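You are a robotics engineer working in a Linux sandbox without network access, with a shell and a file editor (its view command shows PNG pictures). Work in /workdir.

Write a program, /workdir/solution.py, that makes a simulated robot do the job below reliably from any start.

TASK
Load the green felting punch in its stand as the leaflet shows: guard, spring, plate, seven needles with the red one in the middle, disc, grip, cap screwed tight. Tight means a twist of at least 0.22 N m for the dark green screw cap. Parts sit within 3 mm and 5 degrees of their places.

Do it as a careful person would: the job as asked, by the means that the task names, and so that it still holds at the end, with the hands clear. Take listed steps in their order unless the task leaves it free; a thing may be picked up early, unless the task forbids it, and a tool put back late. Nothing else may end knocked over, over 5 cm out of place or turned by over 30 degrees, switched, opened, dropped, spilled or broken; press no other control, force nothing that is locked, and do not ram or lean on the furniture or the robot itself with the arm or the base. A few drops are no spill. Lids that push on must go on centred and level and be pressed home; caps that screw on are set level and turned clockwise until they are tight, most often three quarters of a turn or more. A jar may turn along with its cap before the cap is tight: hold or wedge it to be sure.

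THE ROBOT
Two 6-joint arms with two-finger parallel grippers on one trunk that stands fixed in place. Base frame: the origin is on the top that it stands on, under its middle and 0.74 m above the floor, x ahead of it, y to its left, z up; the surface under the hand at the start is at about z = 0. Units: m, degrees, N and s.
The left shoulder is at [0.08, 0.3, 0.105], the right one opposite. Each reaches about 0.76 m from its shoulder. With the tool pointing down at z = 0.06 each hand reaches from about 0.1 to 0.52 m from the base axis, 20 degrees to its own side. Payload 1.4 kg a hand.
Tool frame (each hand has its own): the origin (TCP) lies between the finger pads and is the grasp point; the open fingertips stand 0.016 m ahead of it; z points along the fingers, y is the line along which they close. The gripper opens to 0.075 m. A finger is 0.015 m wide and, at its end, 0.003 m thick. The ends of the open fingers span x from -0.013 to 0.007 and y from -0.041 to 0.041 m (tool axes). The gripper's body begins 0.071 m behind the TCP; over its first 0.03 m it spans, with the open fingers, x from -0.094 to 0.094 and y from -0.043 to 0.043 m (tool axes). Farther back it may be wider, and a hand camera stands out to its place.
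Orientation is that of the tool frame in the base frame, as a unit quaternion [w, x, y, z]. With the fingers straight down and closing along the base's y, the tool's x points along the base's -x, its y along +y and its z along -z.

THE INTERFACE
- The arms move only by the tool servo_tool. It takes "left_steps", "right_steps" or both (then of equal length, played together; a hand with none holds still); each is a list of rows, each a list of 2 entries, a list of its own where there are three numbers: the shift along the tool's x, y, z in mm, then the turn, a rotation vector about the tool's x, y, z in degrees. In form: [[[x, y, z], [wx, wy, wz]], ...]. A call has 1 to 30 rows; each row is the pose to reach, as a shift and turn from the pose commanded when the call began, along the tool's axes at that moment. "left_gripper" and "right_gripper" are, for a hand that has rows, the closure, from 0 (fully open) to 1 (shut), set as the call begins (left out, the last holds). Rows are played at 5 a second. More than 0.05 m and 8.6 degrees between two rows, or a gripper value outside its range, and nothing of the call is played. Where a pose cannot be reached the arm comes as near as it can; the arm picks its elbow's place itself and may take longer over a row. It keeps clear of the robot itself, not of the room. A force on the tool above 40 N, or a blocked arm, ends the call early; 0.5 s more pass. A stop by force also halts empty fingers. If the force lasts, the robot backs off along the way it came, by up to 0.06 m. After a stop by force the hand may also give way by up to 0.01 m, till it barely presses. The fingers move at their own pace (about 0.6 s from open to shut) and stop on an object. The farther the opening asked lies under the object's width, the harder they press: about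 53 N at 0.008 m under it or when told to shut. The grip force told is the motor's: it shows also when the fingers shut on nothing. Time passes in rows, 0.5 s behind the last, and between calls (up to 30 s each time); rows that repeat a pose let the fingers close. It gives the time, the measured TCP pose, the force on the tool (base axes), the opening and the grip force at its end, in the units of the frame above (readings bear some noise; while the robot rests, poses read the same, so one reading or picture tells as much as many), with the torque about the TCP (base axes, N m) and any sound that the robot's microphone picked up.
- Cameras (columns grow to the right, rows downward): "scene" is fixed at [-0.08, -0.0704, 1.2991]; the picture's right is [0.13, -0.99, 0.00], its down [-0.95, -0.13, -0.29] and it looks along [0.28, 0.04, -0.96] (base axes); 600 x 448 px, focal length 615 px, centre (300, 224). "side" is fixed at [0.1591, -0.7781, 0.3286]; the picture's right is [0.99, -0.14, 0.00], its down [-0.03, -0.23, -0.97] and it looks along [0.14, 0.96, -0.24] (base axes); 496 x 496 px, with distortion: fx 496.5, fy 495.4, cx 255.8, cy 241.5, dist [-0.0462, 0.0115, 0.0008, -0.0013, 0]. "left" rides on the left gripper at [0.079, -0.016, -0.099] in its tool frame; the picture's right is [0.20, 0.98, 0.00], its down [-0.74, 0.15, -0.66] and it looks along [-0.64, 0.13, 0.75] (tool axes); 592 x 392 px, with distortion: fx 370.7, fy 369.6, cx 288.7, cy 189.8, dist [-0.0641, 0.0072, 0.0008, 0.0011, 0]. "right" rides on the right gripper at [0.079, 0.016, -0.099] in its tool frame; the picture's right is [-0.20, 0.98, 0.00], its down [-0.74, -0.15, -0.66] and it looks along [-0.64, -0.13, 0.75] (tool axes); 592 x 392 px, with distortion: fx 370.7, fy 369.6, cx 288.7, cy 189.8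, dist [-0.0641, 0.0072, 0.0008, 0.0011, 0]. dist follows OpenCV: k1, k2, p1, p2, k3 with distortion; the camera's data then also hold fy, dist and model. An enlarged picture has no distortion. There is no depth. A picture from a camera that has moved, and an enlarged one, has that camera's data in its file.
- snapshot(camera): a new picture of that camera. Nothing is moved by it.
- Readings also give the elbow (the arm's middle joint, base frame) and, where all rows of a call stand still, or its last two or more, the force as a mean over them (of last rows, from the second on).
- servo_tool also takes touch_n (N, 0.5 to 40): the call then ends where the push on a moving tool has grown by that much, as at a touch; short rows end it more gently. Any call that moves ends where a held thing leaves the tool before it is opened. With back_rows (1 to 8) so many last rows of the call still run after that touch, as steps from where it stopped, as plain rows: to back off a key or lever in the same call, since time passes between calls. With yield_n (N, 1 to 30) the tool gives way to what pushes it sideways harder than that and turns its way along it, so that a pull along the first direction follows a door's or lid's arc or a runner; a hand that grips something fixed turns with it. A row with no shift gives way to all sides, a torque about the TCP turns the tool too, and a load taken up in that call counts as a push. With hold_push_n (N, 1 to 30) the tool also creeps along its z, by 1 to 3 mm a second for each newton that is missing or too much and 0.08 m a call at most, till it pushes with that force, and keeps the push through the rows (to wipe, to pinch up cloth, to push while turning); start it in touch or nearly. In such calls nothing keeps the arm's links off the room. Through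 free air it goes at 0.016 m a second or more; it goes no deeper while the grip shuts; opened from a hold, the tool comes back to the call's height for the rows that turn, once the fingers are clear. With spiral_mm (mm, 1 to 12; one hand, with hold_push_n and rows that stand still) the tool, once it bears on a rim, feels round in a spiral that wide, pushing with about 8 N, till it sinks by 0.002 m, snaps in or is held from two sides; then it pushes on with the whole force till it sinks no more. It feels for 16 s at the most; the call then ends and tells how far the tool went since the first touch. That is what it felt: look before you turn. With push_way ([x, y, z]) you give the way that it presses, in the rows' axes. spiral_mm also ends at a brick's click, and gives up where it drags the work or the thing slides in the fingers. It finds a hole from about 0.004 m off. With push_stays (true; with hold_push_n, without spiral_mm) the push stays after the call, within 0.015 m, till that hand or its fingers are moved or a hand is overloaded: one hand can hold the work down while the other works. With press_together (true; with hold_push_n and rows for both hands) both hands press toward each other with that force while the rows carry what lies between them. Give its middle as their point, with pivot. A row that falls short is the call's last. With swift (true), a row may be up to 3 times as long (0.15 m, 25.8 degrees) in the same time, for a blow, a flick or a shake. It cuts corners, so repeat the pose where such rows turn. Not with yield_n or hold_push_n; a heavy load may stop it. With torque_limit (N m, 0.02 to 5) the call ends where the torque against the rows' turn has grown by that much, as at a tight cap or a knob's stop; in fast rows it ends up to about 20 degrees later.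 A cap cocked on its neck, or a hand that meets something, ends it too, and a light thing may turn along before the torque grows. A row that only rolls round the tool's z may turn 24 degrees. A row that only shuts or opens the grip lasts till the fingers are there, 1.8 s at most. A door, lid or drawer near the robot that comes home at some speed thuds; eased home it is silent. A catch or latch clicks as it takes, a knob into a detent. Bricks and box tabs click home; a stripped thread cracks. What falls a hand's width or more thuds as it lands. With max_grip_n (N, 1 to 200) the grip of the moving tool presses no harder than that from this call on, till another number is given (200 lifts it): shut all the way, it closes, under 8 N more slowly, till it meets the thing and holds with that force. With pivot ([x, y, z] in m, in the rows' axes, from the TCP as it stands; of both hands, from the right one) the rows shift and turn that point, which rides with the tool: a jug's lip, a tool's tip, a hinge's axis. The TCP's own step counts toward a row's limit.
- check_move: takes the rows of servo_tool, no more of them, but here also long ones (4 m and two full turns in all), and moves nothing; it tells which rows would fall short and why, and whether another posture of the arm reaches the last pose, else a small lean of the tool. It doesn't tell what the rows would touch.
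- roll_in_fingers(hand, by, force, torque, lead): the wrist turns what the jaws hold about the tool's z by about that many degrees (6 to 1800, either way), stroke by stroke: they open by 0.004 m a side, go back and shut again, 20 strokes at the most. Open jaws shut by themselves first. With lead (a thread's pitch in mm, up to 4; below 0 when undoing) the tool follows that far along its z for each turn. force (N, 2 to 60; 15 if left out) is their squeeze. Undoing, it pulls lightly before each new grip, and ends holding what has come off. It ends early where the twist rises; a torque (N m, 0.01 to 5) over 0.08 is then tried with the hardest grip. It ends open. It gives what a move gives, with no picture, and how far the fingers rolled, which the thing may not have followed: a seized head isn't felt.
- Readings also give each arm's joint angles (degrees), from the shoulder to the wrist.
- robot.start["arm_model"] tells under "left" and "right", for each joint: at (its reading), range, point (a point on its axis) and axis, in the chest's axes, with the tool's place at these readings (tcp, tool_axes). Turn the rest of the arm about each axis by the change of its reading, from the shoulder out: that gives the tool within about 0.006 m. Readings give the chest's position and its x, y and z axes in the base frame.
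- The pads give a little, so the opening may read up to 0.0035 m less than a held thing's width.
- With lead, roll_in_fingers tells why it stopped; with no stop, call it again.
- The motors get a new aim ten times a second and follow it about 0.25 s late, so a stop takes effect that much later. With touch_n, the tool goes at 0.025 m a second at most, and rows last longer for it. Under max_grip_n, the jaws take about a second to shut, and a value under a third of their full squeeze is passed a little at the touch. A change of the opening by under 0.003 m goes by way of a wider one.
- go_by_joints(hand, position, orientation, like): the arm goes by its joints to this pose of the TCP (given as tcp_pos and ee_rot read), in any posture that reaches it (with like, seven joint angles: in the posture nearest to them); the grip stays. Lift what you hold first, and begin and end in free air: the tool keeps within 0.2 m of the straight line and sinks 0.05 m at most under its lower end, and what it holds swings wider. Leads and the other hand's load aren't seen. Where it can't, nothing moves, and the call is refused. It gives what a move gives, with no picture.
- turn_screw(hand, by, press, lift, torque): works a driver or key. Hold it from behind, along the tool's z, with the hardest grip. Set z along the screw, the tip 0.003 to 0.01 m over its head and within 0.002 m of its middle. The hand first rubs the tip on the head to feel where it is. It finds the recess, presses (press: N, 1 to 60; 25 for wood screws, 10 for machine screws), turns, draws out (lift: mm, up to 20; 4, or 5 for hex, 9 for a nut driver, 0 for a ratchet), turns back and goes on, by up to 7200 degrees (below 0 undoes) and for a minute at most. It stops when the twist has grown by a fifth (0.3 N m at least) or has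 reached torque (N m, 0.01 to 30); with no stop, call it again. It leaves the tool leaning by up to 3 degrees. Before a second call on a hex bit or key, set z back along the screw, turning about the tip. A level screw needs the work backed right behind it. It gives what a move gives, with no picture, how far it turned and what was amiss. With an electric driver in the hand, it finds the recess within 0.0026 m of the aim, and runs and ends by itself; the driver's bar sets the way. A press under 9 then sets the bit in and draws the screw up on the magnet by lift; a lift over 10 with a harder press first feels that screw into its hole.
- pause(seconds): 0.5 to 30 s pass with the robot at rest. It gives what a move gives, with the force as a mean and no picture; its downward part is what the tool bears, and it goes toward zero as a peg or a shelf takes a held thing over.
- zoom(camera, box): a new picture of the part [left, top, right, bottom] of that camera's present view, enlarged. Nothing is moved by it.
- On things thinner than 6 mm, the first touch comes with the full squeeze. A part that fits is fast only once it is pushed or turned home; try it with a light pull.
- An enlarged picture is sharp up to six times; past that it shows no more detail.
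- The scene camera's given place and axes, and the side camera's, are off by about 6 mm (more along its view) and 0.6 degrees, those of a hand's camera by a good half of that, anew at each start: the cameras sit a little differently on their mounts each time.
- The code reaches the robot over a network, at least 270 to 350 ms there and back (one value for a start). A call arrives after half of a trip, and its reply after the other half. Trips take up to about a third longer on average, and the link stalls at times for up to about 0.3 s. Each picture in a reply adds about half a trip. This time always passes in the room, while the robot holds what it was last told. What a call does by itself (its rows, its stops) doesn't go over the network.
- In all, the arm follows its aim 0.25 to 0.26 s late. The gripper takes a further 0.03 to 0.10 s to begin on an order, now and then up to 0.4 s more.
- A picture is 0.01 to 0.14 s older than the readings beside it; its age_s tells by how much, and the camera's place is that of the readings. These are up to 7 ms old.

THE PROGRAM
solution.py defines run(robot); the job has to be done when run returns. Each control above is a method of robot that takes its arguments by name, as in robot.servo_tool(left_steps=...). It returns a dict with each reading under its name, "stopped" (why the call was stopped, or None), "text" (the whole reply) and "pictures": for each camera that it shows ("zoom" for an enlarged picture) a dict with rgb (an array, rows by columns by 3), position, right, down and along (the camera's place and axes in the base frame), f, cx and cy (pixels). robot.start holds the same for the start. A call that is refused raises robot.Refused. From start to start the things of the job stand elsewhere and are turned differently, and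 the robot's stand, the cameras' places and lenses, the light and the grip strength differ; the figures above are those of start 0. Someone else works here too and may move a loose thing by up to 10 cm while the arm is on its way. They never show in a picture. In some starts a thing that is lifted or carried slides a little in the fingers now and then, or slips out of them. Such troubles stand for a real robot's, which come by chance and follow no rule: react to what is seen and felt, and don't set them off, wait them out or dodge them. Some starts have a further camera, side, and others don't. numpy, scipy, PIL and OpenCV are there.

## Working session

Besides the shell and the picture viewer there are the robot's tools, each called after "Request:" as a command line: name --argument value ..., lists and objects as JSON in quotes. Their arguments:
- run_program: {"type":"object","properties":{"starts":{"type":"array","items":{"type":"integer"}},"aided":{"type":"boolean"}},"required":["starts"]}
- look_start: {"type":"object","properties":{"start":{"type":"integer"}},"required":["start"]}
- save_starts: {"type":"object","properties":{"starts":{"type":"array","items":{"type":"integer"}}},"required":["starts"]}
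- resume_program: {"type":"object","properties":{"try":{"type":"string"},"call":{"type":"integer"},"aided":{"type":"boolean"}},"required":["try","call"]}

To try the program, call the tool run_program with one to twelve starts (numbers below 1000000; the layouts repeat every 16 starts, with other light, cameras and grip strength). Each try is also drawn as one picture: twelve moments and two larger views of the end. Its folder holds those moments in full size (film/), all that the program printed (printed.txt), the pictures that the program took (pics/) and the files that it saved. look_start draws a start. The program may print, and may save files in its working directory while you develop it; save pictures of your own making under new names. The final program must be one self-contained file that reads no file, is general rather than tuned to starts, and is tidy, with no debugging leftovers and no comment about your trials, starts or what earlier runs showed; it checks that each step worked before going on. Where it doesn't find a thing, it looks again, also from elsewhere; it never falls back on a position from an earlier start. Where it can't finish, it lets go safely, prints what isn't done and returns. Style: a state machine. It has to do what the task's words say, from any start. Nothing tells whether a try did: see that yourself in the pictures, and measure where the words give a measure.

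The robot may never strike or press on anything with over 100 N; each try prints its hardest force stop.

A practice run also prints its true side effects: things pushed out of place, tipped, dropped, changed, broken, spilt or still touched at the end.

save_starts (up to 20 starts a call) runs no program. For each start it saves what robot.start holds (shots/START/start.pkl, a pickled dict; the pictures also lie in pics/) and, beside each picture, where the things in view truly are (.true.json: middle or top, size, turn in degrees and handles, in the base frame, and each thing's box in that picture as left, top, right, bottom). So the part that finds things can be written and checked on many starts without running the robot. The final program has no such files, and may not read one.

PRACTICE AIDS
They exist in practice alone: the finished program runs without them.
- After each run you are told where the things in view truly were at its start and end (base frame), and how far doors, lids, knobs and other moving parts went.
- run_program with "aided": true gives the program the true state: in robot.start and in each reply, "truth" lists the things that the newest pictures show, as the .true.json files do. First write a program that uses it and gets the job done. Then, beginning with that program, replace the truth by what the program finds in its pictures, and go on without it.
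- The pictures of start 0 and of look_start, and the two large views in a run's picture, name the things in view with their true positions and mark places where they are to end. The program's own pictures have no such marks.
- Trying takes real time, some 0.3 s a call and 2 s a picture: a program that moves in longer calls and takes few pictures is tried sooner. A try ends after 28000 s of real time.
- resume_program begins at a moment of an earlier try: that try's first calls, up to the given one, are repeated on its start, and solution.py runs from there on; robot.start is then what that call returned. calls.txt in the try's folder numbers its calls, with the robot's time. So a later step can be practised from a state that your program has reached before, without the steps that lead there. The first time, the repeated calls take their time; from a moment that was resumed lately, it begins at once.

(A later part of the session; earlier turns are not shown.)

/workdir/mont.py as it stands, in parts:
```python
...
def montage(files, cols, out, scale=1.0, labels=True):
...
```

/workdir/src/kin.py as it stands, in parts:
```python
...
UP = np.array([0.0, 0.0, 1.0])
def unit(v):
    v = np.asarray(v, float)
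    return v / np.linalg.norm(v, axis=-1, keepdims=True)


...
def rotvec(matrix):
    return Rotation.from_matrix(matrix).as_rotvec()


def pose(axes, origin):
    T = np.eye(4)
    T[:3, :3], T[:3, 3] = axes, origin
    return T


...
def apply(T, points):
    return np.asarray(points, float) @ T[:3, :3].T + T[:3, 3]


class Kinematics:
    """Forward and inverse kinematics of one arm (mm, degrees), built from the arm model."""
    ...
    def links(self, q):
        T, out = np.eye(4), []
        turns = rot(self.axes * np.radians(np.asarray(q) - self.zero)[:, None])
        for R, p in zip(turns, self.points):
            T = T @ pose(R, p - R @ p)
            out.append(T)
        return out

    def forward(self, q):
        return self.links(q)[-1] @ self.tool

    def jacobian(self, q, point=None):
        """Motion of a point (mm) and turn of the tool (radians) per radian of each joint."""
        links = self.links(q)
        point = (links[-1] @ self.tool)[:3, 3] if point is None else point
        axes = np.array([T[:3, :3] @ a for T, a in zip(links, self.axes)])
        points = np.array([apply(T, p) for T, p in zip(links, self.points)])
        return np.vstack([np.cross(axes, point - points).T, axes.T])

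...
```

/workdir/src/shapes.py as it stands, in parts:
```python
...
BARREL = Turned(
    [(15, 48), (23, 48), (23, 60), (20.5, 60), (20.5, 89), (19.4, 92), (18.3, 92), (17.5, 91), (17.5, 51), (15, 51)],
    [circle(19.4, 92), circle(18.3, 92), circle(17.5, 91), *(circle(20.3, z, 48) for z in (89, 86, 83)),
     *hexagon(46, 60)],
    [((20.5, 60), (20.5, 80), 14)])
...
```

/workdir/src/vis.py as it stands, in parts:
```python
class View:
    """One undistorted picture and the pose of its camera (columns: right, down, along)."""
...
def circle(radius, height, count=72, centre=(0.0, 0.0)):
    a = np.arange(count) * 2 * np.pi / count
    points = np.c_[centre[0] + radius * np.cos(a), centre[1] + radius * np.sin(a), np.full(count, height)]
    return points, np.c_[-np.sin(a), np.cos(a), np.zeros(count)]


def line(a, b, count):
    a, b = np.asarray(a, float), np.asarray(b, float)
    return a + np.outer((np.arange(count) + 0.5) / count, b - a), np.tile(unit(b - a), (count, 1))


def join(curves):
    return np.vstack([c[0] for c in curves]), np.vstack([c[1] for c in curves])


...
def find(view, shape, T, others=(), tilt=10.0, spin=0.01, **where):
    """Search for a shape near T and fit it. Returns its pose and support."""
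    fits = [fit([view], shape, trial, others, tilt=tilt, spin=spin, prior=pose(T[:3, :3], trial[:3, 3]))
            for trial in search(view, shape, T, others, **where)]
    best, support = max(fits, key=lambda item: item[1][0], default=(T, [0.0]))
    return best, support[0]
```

Request:
run_program --starts '[0,3,4,5]' --aided true

```text
start 0: the program ran to its end; ended at 211 s after 168 calls; force stops 0; side effects: none; picture: runs/009_start0/film.png
truly, at the start (base frame, m): clear guard tube middle [0.395, 0.05, 0.018], turned -106.0 degrees; guard spring middle [0.127, 0.062, 0.012], turned -66.0 degrees; white needle plate middle [0.171, 0.214, 0.013], turned -75.0 degrees; red topped needle middle [0.318, 0.086, 0.047], turned -4.0 degrees; yellow topped needle middle [0.316, 0.056, 0.047], turned -4.0 degrees; yellow topped needle middle [0.313, 0.026, 0.047], turned -4.0 degrees; yellow topped needle middle [0.327, 0.206, 0.047], turned -4.0 degrees; yellow topped needle middle [0.32, 0.116, 0.047], turned -4.0 degrees; black pressure disc middle [0.386, -0.07, 0.007], turned 136.0 degrees; orange grip ring middle [0.265, -0.167, 0.01], turned -101.0 degrees; dark green screw cap middle [0.318, -0.26, 0.022], turned -25.0 degrees; folded teal t-shirt middle [0.293, -0.424, 0.03], turned -89.0 degrees; folded teal t-shirt middle [0.299, -0.419, 0.01], turned -91.0 degrees; beech needle rack middle [0.318, 0.116, 0.023], turned -94.0 degrees; mended teal t-shirt middle [0.549, -0.417, 0.033], its own corners (two of the hem, then the upper outer ends) [[0.451, -0.443, 0.002], [0.542, -0.455, 0.002], [0.622, -0.484, 0.003], [0.508, -0.348, 0.003]], the middle of its top edge [0.651, -0.383, 0.009], 22% lying open; green punch barrel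 middle [0.265, -0.08, 0.07], turned -90.0 degrees
truly, at the end (base frame, m): clear guard tube middle [0.395, 0.05, 0.018], turned -106.0 degrees; guard spring middle [0.127, 0.062, 0.012], turned -66.0 degrees; white needle plate middle [0.171, 0.214, 0.013], turned -75.0 degrees; red topped needle middle [0.318, 0.086, 0.047], turned -4.0 degrees; yellow topped needle middle [0.316, 0.056, 0.047], turned -4.0 degrees; yellow topped needle middle [0.313, 0.026, 0.047], turned -4.0 degrees; yellow topped needle middle [0.327, 0.206, 0.047], turned -4.0 degrees; yellow topped needle middle [0.32, 0.116, 0.047], turned -4.0 degrees; black pressure disc middle [0.386, -0.07, 0.007], turned 136.0 degrees; orange grip ring middle [0.265, -0.167, 0.01], turned -101.0 degrees; dark green screw cap middle [0.318, -0.26, 0.022], turned -25.0 degrees; green punch barrel middle [0.265, -0.08, 0.07], turned -90.0 degrees; beech needle rack middle [0.318, 0.116, 0.023], turned -94.0 degrees; folded teal t-shirt middle [0.293, -0.424, 0.03], turned -89.0 degrees; folded teal t-shirt middle [0.299, -0.419, 0.01], turned -91.0 degrees; punch leaflet middle [0.575, -0.021, 0.133], turned -78.0 degrees
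 meet the robot's body; short by 0.004 m and 2.0 degrees)"]
!! None ["right hand out of reach, approached as far as the arm can: row 1 (row 1: the arm would meet the robot's body; short by 0.007 m and 2.0 degrees)"]
!! None ["right hand out of reach, approached as far as the arm can: row 1 (row 1: the arm would meet the robot's body; short by 0.007 m and 2.0 degrees)"]
!! None ["right hand out of reach, approached as far as the arm can: row 1 (row 1: the arm would meet the robot's body; short by 0.008 m and 2.0 degrees)"]
!! None ["right hand out of reach, approached as far as the arm can: row 1 (row 1: the arm would meet the robot's body; short by 0.009 m and 3.0 degrees)"]
!! None ["right hand out of reach, approached as far as the arm can: row 1 (row 1: the arm would meet the robot's body; short by 0.004 m and 1.0 degrees)"]
!! None ["right hand out of reach, approached as far as the arm can: row 1 (row 1: the arm would meet the robot's body; short by 0.003 m and 3.0 degrees)"]
!! None ["right hand out of reach, approached as far as the arm can: row 1 (row 1: the arm would meet the robot's body; short by 0.004 m and 1.0 degrees)"]
!! None ['left hand out of reach, approached as far as the arm can: row 1 (row 1: the arm would meet the other arm; short by 0.006 m and 1.0 degrees)']
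!! None ['left hand out of reach, approached as far as the arm can: row 1 (row 1: the arm would meet the other arm; short by 0.012 m and 3.0 degrees)', 'right hand out of reach, approached as far as the arm can: row 1 (row 1: the arm would meet the other arm; short by 0.011 m and 1.0 degrees)']
!! None ['left hand out of reach, approached as far as the arm can: row 1 (row 1: the arm would meet the other arm; short by 0.009 m and 1.0 degrees)']
!! None ['left hand out of reach, approached as far as the arm can: row 1 (row 1: the arm would meet the other arm; short by 0.008 m and 2.0 degrees)']
!! stopped in row 1 (left hand): the arm was blocked (arm near the other arm); the commanded pose is now the measured one ['stops so far: 1', 'stopped in row 1 (left hand): the arm was blocked (arm near the other arm); the commanded pose is now the measured one']
!! None ['stops so far: 1']
!! None ['stops so far: 1']
!! None ['stops so far: 1']
!! None ['stops so far: 1']
!! None ['stops so far: 1']
!! None ['stops so far: 1']
!! None ['stops so far: 1']
!! None ['stops so far: 1']
!! None ['stops so far: 1']
!! None ['stops so far: 1']
!! None ['stops so far: 1']
real 294.70621967315674

start 3: the program ran to its end; ended at 159 s after 168 calls; force stops 0; side effects: none; picture: runs/009_start3/film.png
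truly, at the start (base frame, m): clear guard tube middle [0.194, 0.193, 0.018], turned -83.0 degrees; guard spring middle [0.188, 0.114, 0.012], turned -128.0 degrees; white needle plate middle [0.253, 0.206, 0.013], turned -9.0 degrees; yellow topped needle middle [0.338, 0.22, 0.047], turned -2.0 degrees; black pressure disc middle [0.259, -0.19, 0.007], turned 130.0 degrees; orange grip ring middle [0.119, -0.12, 0.01], turned -69.0 degrees; dark green screw cap middle [0.197, 0.014, 0.022], turned 94.0 degrees; beech needle rack middle [0.333, 0.13, 0.023], turned -92.0 degrees; punch leaflet middle [0.51, 0.111, 0.133], turned -85.0 degrees; folded teal t-shirt middle [0.293, -0.424, 0.03], turned -89.0 degrees; folded teal t-shirt middle [0.299, -0.419, 0.01], turned -91.0 degrees; mended teal t-shirt middle [0.549, -0.417, 0.033], its own corners (two of the hem, then the upper outer ends) [[0.451, -0.443, 0.002], [0.542, -0.455, 0.002], [0.622, -0.484, 0.003], [0.508, -0.348, 0.003]], the middle of its top edge [0.651, -0.383, 0.009], 22% lying open; green punch barrel middle [0.265, -0.08, 0.07], turned -90.0 degrees
truly, at the end (base frame, m): clear guard tube middle [0.194, 0.193, 0.018], turned -83.0 degrees; guard spring middle [0.188, 0.114, 0.012], turned -128.0 degrees; white needle plate middle [0.253, 0.206, 0.013], turned -9.0 degrees; yellow topped needle middle [0.334, 0.07, 0.047], turned -2.0 degrees; yellow topped needle middle [0.333, 0.04, 0.047], turned -2.0 degrees; yellow topped needle middle [0.338, 0.22, 0.047], turned -2.0 degrees; black pressure disc middle [0.259, -0.19, 0.007], turned 130.0 degrees; orange grip ring middle [0.119, -0.12, 0.01], turned -69.0 degrees; dark green screw cap middle [0.197, 0.014, 0.022], turned 94.0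 degrees; green punch barrel middle [0.265, -0.08, 0.07], turned -90.0 degrees; beech needle rack middle [0.333, 0.13, 0.023], turned -92.0 degrees; punch leaflet middle [0.51, 0.111, 0.133], turned -85.0 degrees; folded teal t-shirt middle [0.293, -0.424, 0.03], turned -89.0 degrees; folded teal t-shirt middle [0.299, -0.419, 0.01], turned -91.0 degrees
wall 22:51:07
!! None ["right hand out of reach, approached as far as the arm can: row 1 (row 1: the arm would meet the robot's body; short by 0.006 m and 1.0 degrees)"]
real 248.99008870124817

start 4: the program crashed; ended at 66 s after 64 calls; force stops 0; side effects: none; picture: runs/009_start4/film.png
truly, at the start (base frame, m): clear guard tube middle [0.357, 0.227, 0.018], turned 75.0 degrees; guard spring middle [0.132, -0.011, 0.012], turned -98.0 degrees; white needle plate middle [0.177, 0.168, 0.013], turned -130.0 degrees; red topped needle middle [0.362, 0.017, 0.047], turned 25.0 degrees; yellow topped needle middle [0.375, -0.011, 0.047], turned 25.0 degrees; yellow topped needle middle [0.312, 0.126, 0.047], turned 25.0 degrees; yellow topped needle middle [0.325, 0.098, 0.047], turned 25.0 degrees; yellow topped needle middle [0.337, 0.071, 0.047], turned 25.0 degrees; yellow topped needle middle [0.35, 0.044, 0.047], turned 25.0 degrees; black pressure disc middle [0.166, -0.194, 0.007], turned 81.0 degrees; orange grip ring middle [0.391, -0.289, 0.01], turned 47.0 degrees; dark green screw cap middle [0.376, -0.118, 0.022], turned 74.0 degrees; green punch barrel middle [0.265, -0.13, 0.07], turned -90.0 degrees; folded teal t-shirt middle [0.293, -0.474, 0.03], turned -89.0 degrees; folded teal t-shirt middle [0.299, -0.469, 0.01], turned -91.0 degrees; mended teal t-shirt middle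 [0.549, -0.467, 0.033], its own corners (two of the hem, then the upper outer ends) [[0.451, -0.493, 0.002], [0.542, -0.505, 0.002], [0.622, -0.534, 0.003], [0.508, -0.398, 0.003]], the middle of its top edge [0.651, -0.433, 0.009], 22% lying open
truly, at the end (base frame, m): clear guard tube middle [0.357, 0.227, 0.018], turned 75.0 degrees; guard spring middle [0.132, -0.011, 0.012], turned -98.0 degrees; white needle plate middle [0.177, 0.168, 0.013], turned -130.0 degrees; red topped needle middle [0.362, 0.017, 0.047], turned 25.0 degrees; yellow topped needle middle [0.375, -0.011, 0.047], turned 25.0 degrees; yellow topped needle middle [0.312, 0.126, 0.047], turned 25.0 degrees; yellow topped needle middle [0.325, 0.098, 0.047], turned 25.0 degrees; yellow topped needle middle [0.337, 0.071, 0.047], turned 25.0 degrees; yellow topped needle middle [0.35, 0.044, 0.047], turned 25.0 degrees; black pressure disc middle [0.166, -0.194, 0.007], turned 81.0 degrees; orange grip ring middle [0.391, -0.289, 0.01], turned 47.0 degrees; dark green screw cap middle [0.376, -0.118, 0.022], turned 74.0 degrees; green punch barrel middle [0.265, -0.13, 0.07], turned -90.0 degrees; beech needle rack middle [0.348, 0.043, 0.023], turned -65.0 degrees; punch leaflet middle [0.571, -0.102, 0.133], turned -88.0 degrees; folded teal t-shirt middle [0.293, -0.474, 0.03], turned -89.0 degrees
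wall 22:51:07
!! None ["right hand out of reach, approached as far as the arm can: row 2 (row 2: the arm would meet the robot's body; short by 0.017 m and 2.0 degrees)"]
!! stopped in row 6 (right hand): the arm was blocked; the commanded pose is now the measured one ['stops so far: 1', 'stopped in row 6 (right hand): the arm was blocked; the commanded pose is now the measured one']
real 126.45568227767944
Traceback (most recent call last):
  File "solution.py", line 167, in run
    try: main(Rig(robot),robot)
         ~~~~^^^^^^^^^^^^^^^^^^
  File "solution.py", line 186, in main
    g.play(paths,tag=f'step {kick}'); LOG[-1]['aim']=aim
    ~~~~~~^^^^^^^^^^^^^^^^^^^^^^^^^^
  File "solution.py", line 132, in play
    r=s.r.servo_tool(**{h+'_steps':s.rows(h,p) for h,p in paths.items()},**k)
Refused: row 1 steps farther than a row can; nothing moved

start 5: the program ran to its end; ended at 164 s after 168 calls; force stops 0; side effects: none; picture: runs/009_start5/film.png
truly, at the start (base frame, m): clear guard tube middle [0.396, -0.073, 0.018], turned 10.0 degrees; guard spring middle [0.232, 0.099, 0.012], turned -87.0 degrees; white needle plate middle [0.228, 0.226, 0.013], turned 178.0 degrees; yellow topped needle middle [0.358, 0.024, 0.047], turned 4.0 degrees; yellow topped needle middle [0.361, -0.006, 0.047], turned 4.0 degrees; yellow topped needle middle [0.347, 0.174, 0.047], turned 4.0 degrees; yellow topped needle middle [0.349, 0.144, 0.047], turned 4.0 degrees; yellow topped needle middle [0.351, 0.114, 0.047], turned 4.0 degrees; black pressure disc middle [0.25, -0.192, 0.007], turned -113.0 degrees; orange grip ring middle [0.173, -0.169, 0.01], turned -146.0 degrees; dark green screw cap middle [0.099, -0.081, 0.022], turned 102.0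 degrees; folded teal t-shirt middle [0.293, -0.424, 0.03], turned -89.0 degrees; folded teal t-shirt middle [0.299, -0.419, 0.01], turned -91.0 degrees; mended teal t-shirt middle [0.549, -0.417, 0.033], its own corners (two of the hem, then the upper outer ends) [[0.451, -0.443, 0.002], [0.542, -0.455, 0.002], [0.622, -0.484, 0.003], [0.508, -0.348, 0.003]], the middle of its top edge [0.651, -0.383, 0.009], 22% lying open; beech needle rack middle [0.352, 0.084, 0.023], turned -86.0 degrees; green punch barrel middle [0.265, -0.08, 0.07], turned -90.0 degrees
truly, at the end (base frame, m): clear guard tube middle [0.396, -0.073, 0.018], turned 10.0 degrees; guard spring middle [0.232, 0.099, 0.012], turned -87.0 degrees; white needle plate middle [0.228, 0.226, 0.013], turned 178.0 degrees; red topped needle middle [0.356, 0.054, 0.047], turned 4.0 degrees; yellow topped needle middle [0.358, 0.024, 0.047], turned 4.0 degrees; yellow topped needle middle [0.361, -0.006, 0.047], turned 4.0 degrees; yellow topped needle middle [0.347, 0.174, 0.047], turned 4.0 degrees; yellow topped needle middle [0.349, 0.144, 0.047], turned 4.0 degrees; yellow topped needle middle [0.351, 0.114, 0.047], turned 4.0 degrees; yellow topped needle middle [0.354, 0.084, 0.047], turned 4.0 degrees; black pressure disc middle [0.25, -0.192, 0.007], turned -113.0 degrees; orange grip ring middle [0.173, -0.169, 0.01], turned -146.0 degrees; dark green screw cap middle [0.099, -0.081, 0.022], turned 102.0 degrees; green punch barrel middle [0.265, -0.08, 0.07], turned -90.0 degrees; beech needle rack middle [0.352, 0.084, 0.023], turned -86.0 degrees; punch leaflet middle [0.564, -0.017, 0.133], turned -81.0 degrees
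wall 22:51:06
!! None ["right hand out of reach, approached as far as the arm can: row 1 (row 1: the arm would meet the robot's body; short by 0.012 m and 3.0 degrees)"]
!! None ["right hand out of reach, approached as far as the arm can: row 1 (row 1: the arm would meet the robot's body; short by 0.01 m and 2.0 degrees)"]
!! None ['left hand out of reach, approached as far as the arm can: row 1 (row 1: the arm would meet the other arm; short by 0.004 m and 1.0 degrees)']
!! None ['left hand out of reach, approached as far as the arm can: row 1 (row 1: the arm would meet the other arm; short by 0.014 m and 3.0 degrees)']
!! None ["right hand out of reach, approached as far as the arm can: row 1 (row 1: the arm would meet the robot's body; short by 0.004 m and 0.0 degrees)"]
!! None ["right hand out of reach, approached as far as the arm can: row 1 (row 1: the arm would meet the robot's body; short by 0.01 m and 2.0 degrees)"]
!! None ["right hand out of reach, approached as far as the arm can: row 1 (row 1: the arm would meet the robot's body; short by 0.013 m and 2.0 degrees)"]
real 256.32060742378235
```

```bash
cd /workdir && cat > a2.py <<'E'
import pickle,collections
exec(open('src/kin.py').read())
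np.set_printoptions(precision=2,suppress=True,linewidth=200)
def fuse(K,r,h):
    q=np.array(r[h+'_joint angles'])[K.JOINTS]; T=K.forward(q); w,x,y,z=r[h+'_ee_rot']
    e=np.r_[np.array(r[h+'_tcp_pos'])*1000-T[:3,3],rotvec(Rotation.from_quat([x,y,z,w]).as_matrix()@T[:3,:3].T)]
    W=1/np.r_[[.15]*3,np.radians([.05]*3)]
    return q+np.degrees(np.linalg.lstsq(np.vstack([K.jacobian(q)*W[:,None],np.eye(6)/np.radians(.04)]),np.r_[e*W,np.zeros(6)],rcond=None)[0]),e
if __name__=='__main__':
  im=np.full((900,1500,3),255,np.uint8); EE=[]
  for row,st in enumerate((0,3,5)):
    s=pickle.load(open(f'shots/{st}/start.pkl','rb')); K={h:Kinematics(s['arm_model'][h],np.array([0,0,.105])) for h in('left','right')}
    L=[e for e in pickle.load(open(f'runs/009_start{st}/log.pkl','rb')) if e['kind']=='move']
    for j in range(6):
        for yy in (-.5,-.25,0,.25,.5): cv2.line(im,(j*250+5,int(row*300+150-yy*200)),(j*250+245,int(row*300+150-yy*200)),(200,200,200) if yy else (0,0,0))
        cv2.line(im,(j*250+125,row*300+10),(j*250+125,row*300+290),(0,0,0))
    for h in K:
        for a,e in zip(L,L[1:]):
            if h+' hand out' in e['r']['text'] or e['r']['stopped']: break
            if not e['tag']: continue
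            q0=fuse(K[h],a['r'],h)[0]; q1,ee=fuse(K[h],e['r'],h); EE.append(ee)
            for j in range(6):
                cv2.circle(im,(int(j*250+125+(e['aim'][h][j]-q0[j])*100),int(row*300+150-(q1[j]-e['aim'][h][j])*200)),2,{'1':(255,0,0),'1.5':(0,160,0),'2':(0,0,255)}[e['tag'].split()[1]],-1 if h=='left' else 1)
  cv2.imwrite('v/a.png',im); EE=np.array(EE); EE[:,3:]*=57.3; print(EE.mean(0),EE.std(0))
E
python3 a2.py
```

```text
[-0.02 -0.    0.07 -0.01  0.   -0.  ] [0.23 0.21 0.26 0.06 0.05 0.07]
```

View /workdir/v/a.png

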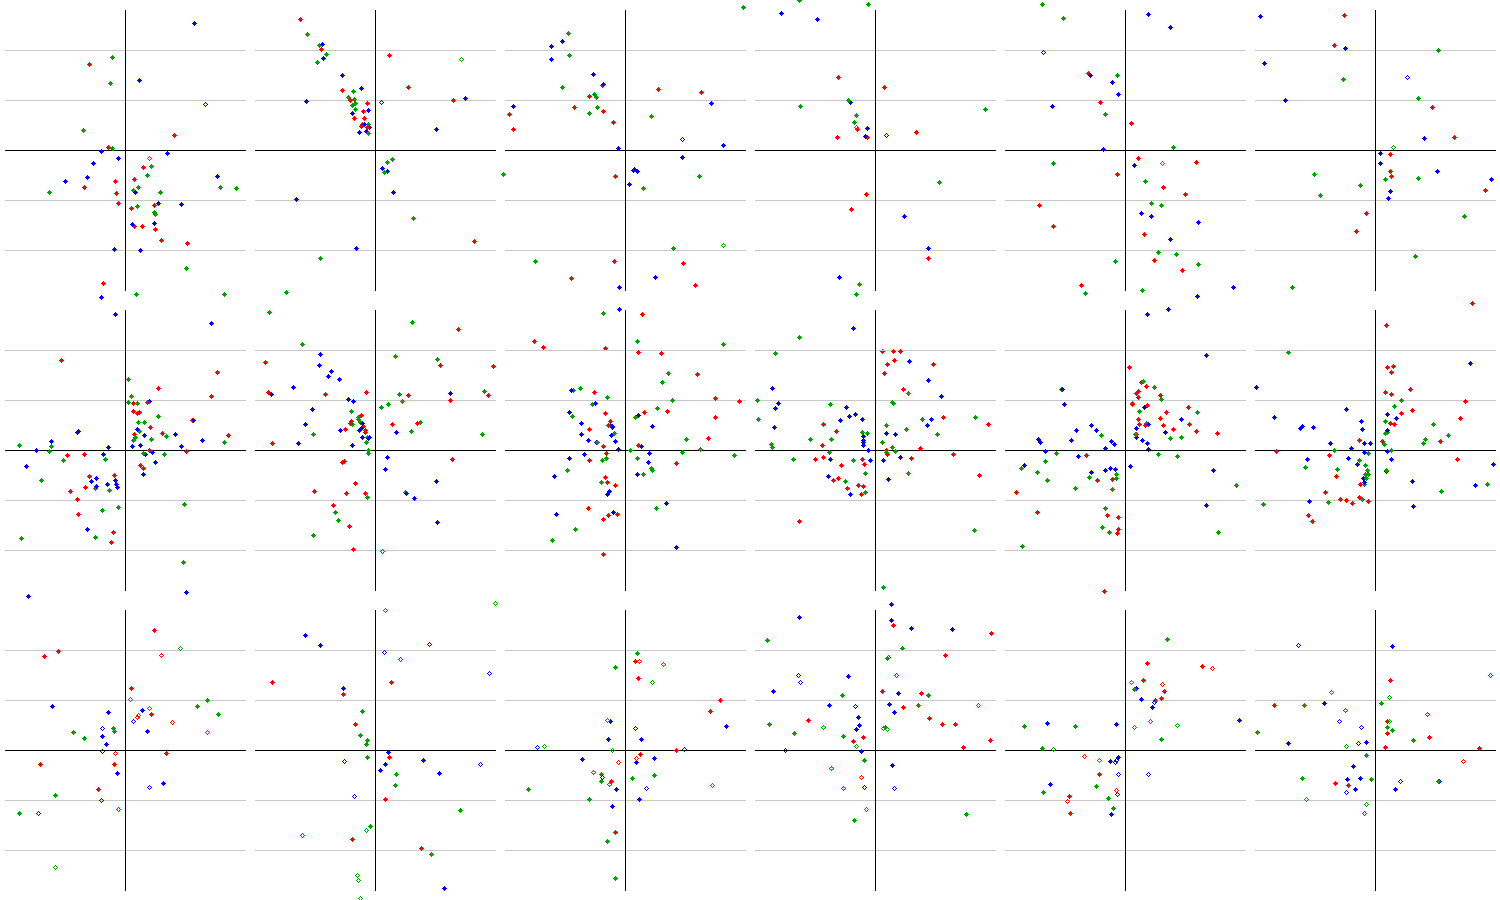

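```bash
cd /workdir && cat > a3.py <<'E'
from a2 import *
for st in (0,3):
    s=pickle.load(open(f'shots/{st}/start.pkl','rb')); K={h:Kinematics(s['arm_model'][h],np.array([0,0,.105])) for h in('left','right')}
    L=[e for e in pickle.load(open(f'runs/009_start{st}/log.pkl','rb')) if e['kind']=='move']
    h='left'
    for a,e in list(zip(L,L[1:]))[:26]:
        if not e['tag']: continue
        q0=fuse(K[h],a['r'],h)[0]; q1,ee=fuse(K[h],e['r'],h)
        print(e['tag'][5:].ljust(3),round(e['r']['time']-a['r']['time'],1),int('right hand out' in e['r']['text']),e['aim'][h]-q0,q1-q0)
E
python3 a3.py
```

```text
1   2.1 0 [ 0.43  0.18 -0.07 -0.07 -0.72 -0.9 ] [ 0.41 -0.03 -0.06  0.03 -0.51 -0.65]
1.5 3.4 0 [-0.41  0.17 -1.22  1.1   0.48  0.43] [-0.32  0.12 -1.34  1.31  0.49  0.69]
2   2.1 1 [-0.08  0.79  0.67  0.1  -0.85 -0.08] [-0.3   1.03  1.78  0.41 -1.13 -0.4 ]
1   3.2 0 [-0.24  1.06 -0.26  0.29  0.43 -1.18] [-0.98  2.07  0.64  1.48 -0.37 -2.37]
1.5 2.2 1 [ 0.09 -1.07 -0.89 -0.76  0.26  0.11] [-0.11 -0.05  0.01 -0.   -0.   -0.04]
2   3.2 0 [ 0.18 -0.25 -1.11 -0.37  0.14  0.15] [ 0.1   0.   -1.01 -0.31  0.09  0.13]
1   3.1 0 [ 0.93 -0.09 -0.74 -0.25  0.74  0.06] [ 0.79  0.   -0.22 -0.01  0.37  0.04]
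1.5 3.4 0 [ 0.3  -0.2   1.19 -0.18 -0.09  0.9 ] [-0.02  0.    1.9  -0.01 -0.65  0.57]
2   3.1 0 [-0.06 -1.16 -0.35 -0.07  0.6   1.11] [-0.33 -0.39 -0.09 -0.01  0.38  0.91]
1   3.2 0 [-0.31  0.91 -0.63 -0.93  0.09  0.06] [-0.38  1.16 -0.08 -0.25  0.02 -0.01]
1.5 3.2 0 [ 1.12 -0.68 -0.3  -0.75  0.36  0.43] [ 0.92 -0.1  -0.02 -0.53  0.08  0.29]
2   2.3 1 [-0.22 -0.32 -0.1  -0.23  0.06  0.57] [-0.88 -0.03 -0.23 -0.53  0.19  0.78]
1   3.2 0 [-0.1  -0.18 -0.06  0.29  0.24  0.24] [-0.92 -0.68 -0.85 -0.04  0.91  1.07]
1.5 3.1 0 [ 0.12 -0.54 -0.17 -0.16 -0.83 -0.32] [-0.6  -1.09 -1.41 -0.83 -0.1   0.04]
2   3.1 0 [ 0.36 -0.08 -0.54  0.53  0.43 -0.4 ] [-0.09 -1.29 -1.18 -0.01  1.59  0.12]
1   3.2 0 [ 0.16  0.07  0.05 -0.36 -0.13 -1.14] [-0.35 -0.02 -0.12 -0.99  0.21 -0.47]
1.5 2.1 1 [ 0.22 -0.72  0.48 -0.76 -0.62  0.55] [ 0.09 -1.7  -0.01 -1.69  0.04  1.46]
2   2.4 1 [ 0.5   1.14  0.37  1.14 -0.71 -0.65] [ 0.57 -0.09  1.3  -0.23 -1.1   0.19]
1   2.1 1 [ 0.15  0.12  0.52  0.53  0.16 -1.11] [ 0.5   0.01  2.23  0.04 -0.15 -0.68]
1.5 3.4 0 [ 0.08  0.1  -0.45  0.64 -0.4  -0.14] [ 0.97 -0.02  1.4   0.48 -1.11 -0.32]
2   2.2 1 [ 0.51  0.33 -0.23  0.41  0.38 -0.19] [ 1.85  0.65  0.1   0.5   0.2  -0.59]
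1   1.1 1 [-1.1   0.33 -0.32  0.75  0.46  0.13] [-0.01  1.31  0.06  1.57  1.07 -0.11]
1.5 1.1 1 [-0.14 -0.21 -0.27  0.15  0.68 -0.83] [ 0.19  0.04 -0.06  1.84  1.99 -1.52]
2   2.0 0 [-0.36  0.4  -0.9  -0.13 -0.06  0.11] [ 0.07  1.24 -1.86  1.56  1.55 -0.77]
1   2.1 0 [ 0.69 -0.32 -0.05 -0.06 -0.17  0.96] [ 1.33  0.05 -0.74  1.65  1.18 -0.11]
1   1.2 1 [-0.09  0.12 -0.68  0.34  0.12 -0.27] [-0.25  0.09 -1.01  0.78  0.23 -0.31]
1.5 2.4 0 [-0.84  0.37  0.27  0.62  0.08  0.5 ] [-0.99  0.46  0.17  0.7   0.31  0.55]
2   2.3 0 [ 0.25 -0.24  0.14 -0.52  0.15  0.86] [ 0.25 -0.09  0.62 -0.39  0.27  1.01]
1   2.5 0 [ 0.19 -0.06  0.13  0.11  0.82  0.11] [0.06 0.   0.01 0.19 0.54 0.01]
1.5 2.4 0 [ 0.12  0.3  -0.32 -0.64 -0.24 -0.07] [ 0.35  0.09 -0.09 -0.59 -0.17 -0.09]
2   2.3 0 [ 0.67  0.76  0.14  0.25  0.23 -0.15] [ 0.82  1.01  0.16  0.75  0.45 -0.39]
1   2.4 0 [ 0.2  -0.15 -0.1  -0.29 -1.01 -0.11] [ 0.18 -0.06 -0.06 -0.08 -1.09 -0.26]
1.5 2.4 0 [ 0.19 -0.16 -0.53  0.18 -0.22  0.66] [ 0.17 -0.01 -0.36  0.19 -0.61  0.45]
2   2.4 0 [-0.47  0.17  0.52 -0.38  0.64 -0.28] [-0.79  0.3   0.45 -0.29  0.77 -0.54]
1   2.4 0 [-0.47  0.11  0.28 -0.45  0.56 -0.04] [-0.38  0.01  0.39 -0.49  0.71 -0.01]
1.5 2.3 0 [ 0.4   0.46 -0.19 -0.44 -0.36 -0.47] [ 0.37  0.59 -0.23 -0.22 -0.49 -0.73]
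2   2.3 0 [ 0.92 -0.29 -0.36  0.37  0.12  0.26] [ 1.31 -0.19 -0.26  0.32  0.4   0.45]
1   2.4 0 [-0.47  0.63 -0.43  0.56 -0.33 -0.11] [-0.38  0.26 -0.3   0.71 -0.21 -0.08]
1.5 2.3 0 [ 0.04 -0.22  0.48 -0.43 -0.68 -0.11] [ 0.27 -0.09  0.72 -0.38 -0.7  -0.28]
2   2.4 0 [-0.11 -0.12  0.36 -0.59  0.17  0.17] [-0.23  0.    0.85 -0.64  0.51  0.56]
1   2.3 0 [-0.89  0.32 -0.71 -0.11 -0.86  0.12] [-0.89  0.1  -0.84 -0.05 -0.81  0.11]
1.5 2.3 0 [-0.29 -0.07  0.05  0.33  0.57 -0.41] [-0.48 -0.07  0.05  0.61  0.63 -0.41]
2   2.4 0 [ 0.38 -0.49  0.72 -0.1   0.42 -0.06] [ 0.46 -0.21  1.1  -0.17  0.6  -0.32]
1   2.3 0 [-0.17 -0.35 -0.37 -0.35  0.88 -1.  ] [-0.35  0.   -0.32 -0.2   0.78 -0.84]
1.5 2.4 0 [ 0.07 -0.15 -0.49  0.2  -0.13 -0.09] [ 0.34 -0.01 -0.89  0.19 -0.32 -0.21]
2   2.3 0 [-0.36 -0.1  -0.08 -0.52 -0.06  0.38] [-0.49 -0.01 -0.4  -0.5  -0.4   0.57]
1   1.2 0 [ 0.78 -0.27 -0.17  0.67 -0.8   0.12] [ 0.83 -0.01 -0.4   0.93 -0.8   0.3 ]
1.5 1.3 0 [-0.06 -1.05  0.32 -0.99 -0.87  0.58] [-0.35 -0.36  0.02 -0.51 -0.98  0.71]
2   1.3 0 [ 0.09 -0.24  0.43 -0.17  0.14  0.1 ] [ 0.32 -0.11  0.62 -0.35  0.4   0.39]
1   1.3 0 [ 0.16 -0.22 -0.12 -0.13  0.19  1.19] [ 0.18  0.03 -0.43  0.02  0.4   1.11]
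```

```bash
cd /workdir && cat > a4.py <<'E'
from t7 import *
ims=[]
for st in (0,8,14):
    s=pickle.load(open(f'shots/{st}/start.pkl','rb')); K={h:Kinematics(s['arm_model'][h],np.array([0,0,.105])) for h in('left','right')}
    for e in pickle.load(open(f'runs/006_start{st}/log.pkl','rb')):
        if e['kind']=='pic' and e['tag']=='hand': ims.append(np.uint8(255*(e['pic']['rgb'][:,:,::-1]/255.)**.6))
print(K['left'].points,K['left'].axes,K['left'].tool,K['left'].range)
for st in (0,3,6): ims.append(np.uint8(255*(cv2.imread(glob.glob(f'shots/{st}/pics/*side.png')[0])/255.)**.6))
montage(ims[:3]+ims[-3:],3,'v/a.png')
E
python3 a4.py
```

```text
[[ 60.   300.    64.1 ]
 [ 80.   300.   105.  ]
 [ 80.   300.   369.01]
 [324.99 300.   429.02]
 [398.97 300.   429.02]
 [434.29 300.   429.02]] [[ 0.  0. -1.]
 [ 0.  1. -0.]
 [ 0.  1. -0.]
 [ 0.  1. -0.]
 [-0.  0.  1.]
 [-1. -0. -0.]] [[  0.    -0.     1.   565.29]
 [  0.     1.     0.   300.  ]
 [ -1.     0.     0.   385.  ]
 [  0.     0.     0.     1.  ]] [[-148.  173.]
 [ -88.  118.]
 [   2.  175.]
 [ -88.   88.]
 [   2.  178.]
 [-118.  118.]]
```

View /workdir/v/a.png

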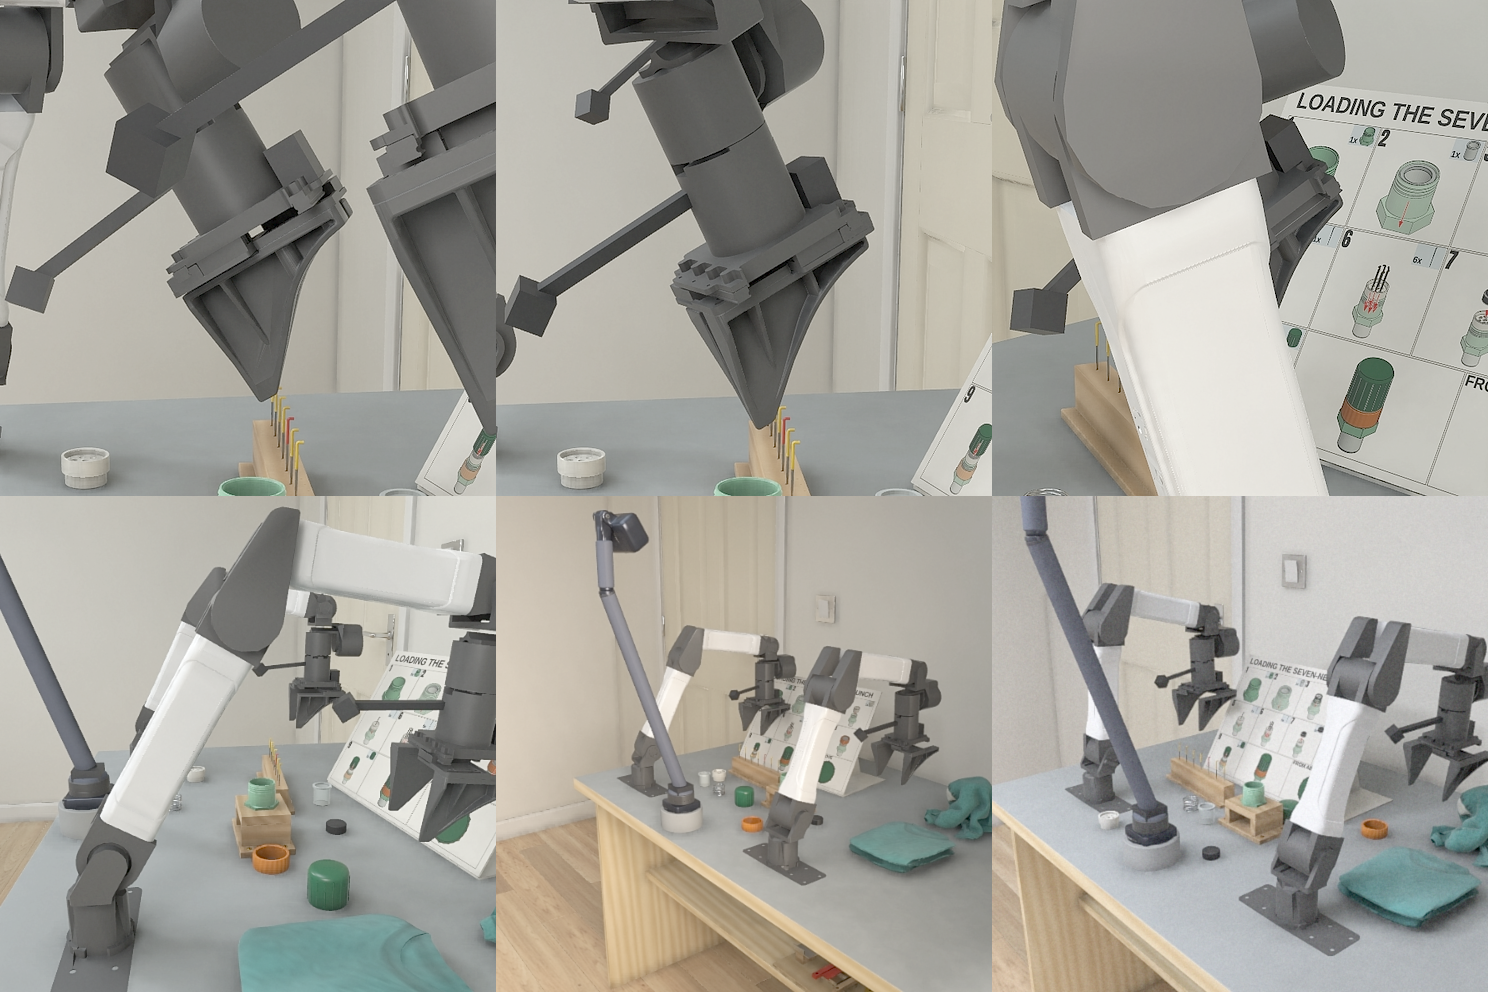

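```bash
cd /workdir && cat > a5.py <<'E'
from t7 import *
from a2 import fuse
for st in (0,3,5):
    s=pickle.load(open(f'shots/{st}/start.pkl','rb')); K={h:Kinematics(s['arm_model'][h],np.array([0,0,.105])) for h in('left','right')}
    L=pickle.load(open(f'runs/009_start{st}/log.pkl','rb'))
    for h in K:
        groups=[]; Tp=None; Q=[]
        for e in L:
            if e['kind']=='move':
                q=fuse(K[h],e['r'],h)[0]; Q.append(q)
                if not e['tag']: Tp=None
            elif e['cam']==h:
                v=View(e['pic'])
                if Tp is None:
                    T,su=find(v,BARREL,pose(np.eye(3),[265,-80,0]),spin=10,span=35,tilts=(-5,0,5),depths=range(-15,16,5)); groups.append([]); T0=T
                else: T,su=find(v,BARREL,Tp,spin=.3,tilt=.3,span=5,depths=(0,),keep=1)
                Tp=T0; groups[-1].append((len(Q)-1,apply(T,[0,0,85]),su,v))
        Q=np.array(Q)
        for G in groups:
            G=[g for g in G if g[2]>.7]
            if len(G)<12: continue
            v=G[0][3]; R=v.T[:3,:3]; P=np.array([g[1] for g in G]); ray=unit(P[0]-v.eye); a=unit(np.cross(ray,UP)); B=np.array([a,np.cross(ray,a),ray])
            J=np.array([K[h].jacobian(Q[g[0]],P[0])[:3]/57.3 for g in G])
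            def res(x):
                b=abs(x[:6]); d=np.zeros(6); D=[]
                for i in range(len(Q)):
                    d=np.clip(d-(Q[i]-Q[i-1] if i else 0),-b,b); D.append(d)
                X=P+np.einsum('nij,nj->ni',J,np.array(D)[[g[0] for g in G]]+x[6:]); return np.r_[((X-X.mean(0))@B.T*[1,1,.4]).ravel(),x[:6]*1,x[6:]*.05]
            r=least_squares(res,np.r_[[.1]*6,[0]*6]); r0=least_squares(lambda y:res(np.r_[[0]*6,y]),np.zeros(6))
            print(st,h,len(G),'raw',r0.fun[:-12].reshape(-1,3).std(0),'fit',r.fun[:-12].reshape(-1,3).std(0),abs(r.x[:6]))
E
python3 a5.py
```

```text
0 left 20 raw [1.01 0.38 0.06] fit [0.71 0.3  0.07] [0.07 0.02 0.02 0.   0.09 0.24]
0 right 20 raw [0.55 0.19 0.07] fit [0.49 0.26 0.09] [0.02 0.   0.   0.01 0.05 0.08]
0 right 13 raw [0.6  0.19 0.1 ] fit [0.59 0.54 0.07] [0.05 0.03 0.   0.03 0.08 0.01]
3 left 20 raw [1.25 0.3  0.27] fit [0.26 0.12 0.08] [0.14 0.05 0.02 0.02 0.11 0.18]
3 left 20 raw [1.31 0.35 0.11] fit [0.45 0.17 0.08] [0.17 0.04 0.01 0.03 0.07 0.06]
3 right 20 raw [0.6  0.22 0.15] fit [0.23 0.19 0.11] [0.12 0.01 0.   0.02 0.03 0.21]
3 right 20 raw [0.42 0.24 0.14] fit [0.17 0.14 0.11] [0.1  0.   0.   0.02 0.09 0.07]
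5 left 20 raw [0.91 0.43 0.15] fit [0.18 0.18 0.06] [0.15 0.05 0.02 0.02 0.08 0.  ]
5 right 20 raw [0.83 0.3  0.07] fit [0.31 0.2  0.06] [0.12 0.01 0.02 0.03 0.14 0.12]
5 right 20 raw [0.57 0.26 0.06] fit [0.17 0.14 0.06] [0.13 0.03 0.03 0.02 0.1  0.1 ]
```

```bash
cd /workdir && cat > a6.py <<'E'
from a2 import *
import glob
X=[]
def torque(K,q):
    L=K.links(q); P=[apply(T,p) for T,p in zip(L,K.points)]; tool=L[-1]@K.tool
    M=[(1,1.2,(P[1]+P[2])/2),(2,1.0,(P[2]+P[3])/2),(3,.5,P[4]),(5,.9,apply(tool,[-44,0,-120]))]
    return np.array([sum(m*np.cross(c-P[j],-UP*9.81e-3)@(L[j][:3,:3]@K.axes[j]) for l,m,c in M if l>=j) for j in range(6)])
if __name__=='__main__':
  for f in glob.glob('runs/00[456]*/log.pkl'):
    st=int(f.split('start')[1].split('/')[0]); s=pickle.load(open(f'shots/{st}/start.pkl','rb')); K={h:Kinematics(s['arm_model'][h],np.array([0,0,.105])) for h in('left','right')}
    L=[e for e in pickle.load(open(f,'rb')) if e['kind']=='move']
    for a,e in zip(L,L[1:]):
        if 'out of reach' in e['r']['text'] or e['r']['stopped']: break
        for h,p in e['paths'].items():
            if len(p)<3 or not np.allclose(p[-1],p[-2]): continue
            q0=fuse(K[h],a['r'],h)[0]; q=fuse(K[h],e['r'],h)[0]; X.append(np.c_[q-q0,p[-1]-q,torque(K[h],q)])
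  X=np.array(X)
  for j in range(6):
    x=X[abs(X[:,j,0])>.7,j]; s=np.sign(x[:,0]); A=np.c_[s,s*abs(x[:,2]),x[:,2]]; c=np.linalg.lstsq(A,x[:,1],rcond=None)[0]; print(j,len(x),c,(A@c-x[:,1]).std(),np.percentile(x[:,2],[0,50,100]))
E
python3 a6.py; python3 - <<'E'
import json,glob
for st in range(16):
    T={}
    for s in (st,st+16):
      for f in glob.glob(f'/workdir/shots/{s}/pics/*.true.json'):
        for t in json.load(open(f))['things']: T[t['name']]=t
    print(st,' '.join(f"{n.split()[-1][:4]}({T[n]['centre'][0]*1000:.0f},{T[n]['centre'][1]*1000:.0f}"+(f",{T[n]['yaw']:.0f})" if 'rack' in n or 'leaf' in n else ')') if n in T else '?' for n in ['green punch barrel','clear guard tube','guard spring','white needle plate','black pressure disc','orange grip ring','dark green screw cap','beech needle rack','punch leaflet']))
E
```

```text
0 25 [0.25 0.   0.  ] 0.2288653929021162 [0. 0. 0.]
1 79 [ 0.47  0.06 -0.03] 0.28533739887995296 [ 2.34  6.47 10.56]
2 78 [-0.44  0.26 -0.03] 0.3135398738515252 [4.59 5.17 5.69]
3 80 [ 0.51  0.74 -0.07] 0.4712960603713369 [0.   0.67 0.99]
4 31 [ -0.57 134.99 122.36] 0.24595454444919468 [-0.14 -0.    0.1 ]
5 18 [    0.92 -2579.43 -3564.2 ] 0.1114551737113255 [-0. -0.  0.]
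0 barr(265,-80) tube(395,50) spri(127,62) plat(171,214) disc(386,-70) ring(265,-167) cap(318,-260) rack(318,116,-94) leaf(575,-21,-78)
1 ? tube(138,-154) spri(267,175) plat(204,316) disc(286,-114) ring(370,-115) cap(133,28) rack(385,236,-79) ?
2 barr(265,-80) tube(68,125) spri(165,87) plat(237,305) disc(172,-13) ring(193,-204) cap(374,-64) rack(336,116,-81) leaf(547,57,-83)
3 barr(265,-80) tube(194,193) spri(188,114) plat(253,206) disc(259,-190) ring(119,-120) cap(197,14) rack(333,130,-92) leaf(509,111,-85)
4 barr(265,-130) tube(357,227) spri(132,-11) plat(177,168) disc(166,-194) ring(391,-289) cap(376,-118) rack(348,43,-65) leaf(571,-102,-88)
5 barr(265,-80) tube(396,-73) spri(232,99) plat(228,226) disc(250,-192) ring(173,-169) cap(99,-81) rack(352,84,-86) ?
6 barr(215,-30) tube(163,53) spri(177,124) plat(6,161) disc(81,-66) ring(372,-202) cap(283,-58) rack(257,192,-94) leaf(433,80,-90)
7 barr(265,-80) tube(356,-137) spri(216,58) plat(256,243) disc(394,-43) ring(123,-84) cap(244,-236) rack(368,133,-110) leaf(566,31,-89)
8 barr(265,-80) tube(158,-126) spri(245,95) plat(181,246) disc(383,-7) ring(389,-122) cap(194,-20) rack(369,151,-111) leaf(566,3,-88)
9 barr(215,-30) tube(357,163) spri(157,130) plat(237,362) disc(306,-184) ring(174,-190) cap(280,-116) rack(280,165,-90) leaf(531,-3,-95)
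10 barr(215,-130) tube(10,112) spri(134,27) plat(165,226) disc(138,-303) ring(322,-242) cap(138,-119) rack(307,4,-87) leaf(498,-8,-81)
11 barr(265,-80) tube(100,-47) spri(225,115) plat(196,280) disc(308,-240) ring(350,-139) cap(146,-220) rack(343,118,-77) leaf(561,23,-95)
12 barr(265,-80) tube(133,30) spri(218,35) plat(222,232) disc(262,-237) ring(135,-69) cap(179,-156) rack(327,147,-91) leaf(539,10,-111)
13 ? tube(236,228) spri(213,160) plat(4,114) disc(79,-75) ring(207,-154) cap(316,-192) rack(331,101,-89) leaf(501,105,-88)
14 barr(265,-80) tube(125,-159) spri(165,71) plat(106,87) disc(347,-195) ring(208,-185) cap(144,-56) rack(329,120,-97) leaf(490,72,-91)
15 barr(265,-80) tube(232,155) spri(241,59) plat(301,255) disc(141,-160) ring(376,-166) cap(162,-67) rack(362,88,-73) leaf(540,-68,-88)
```

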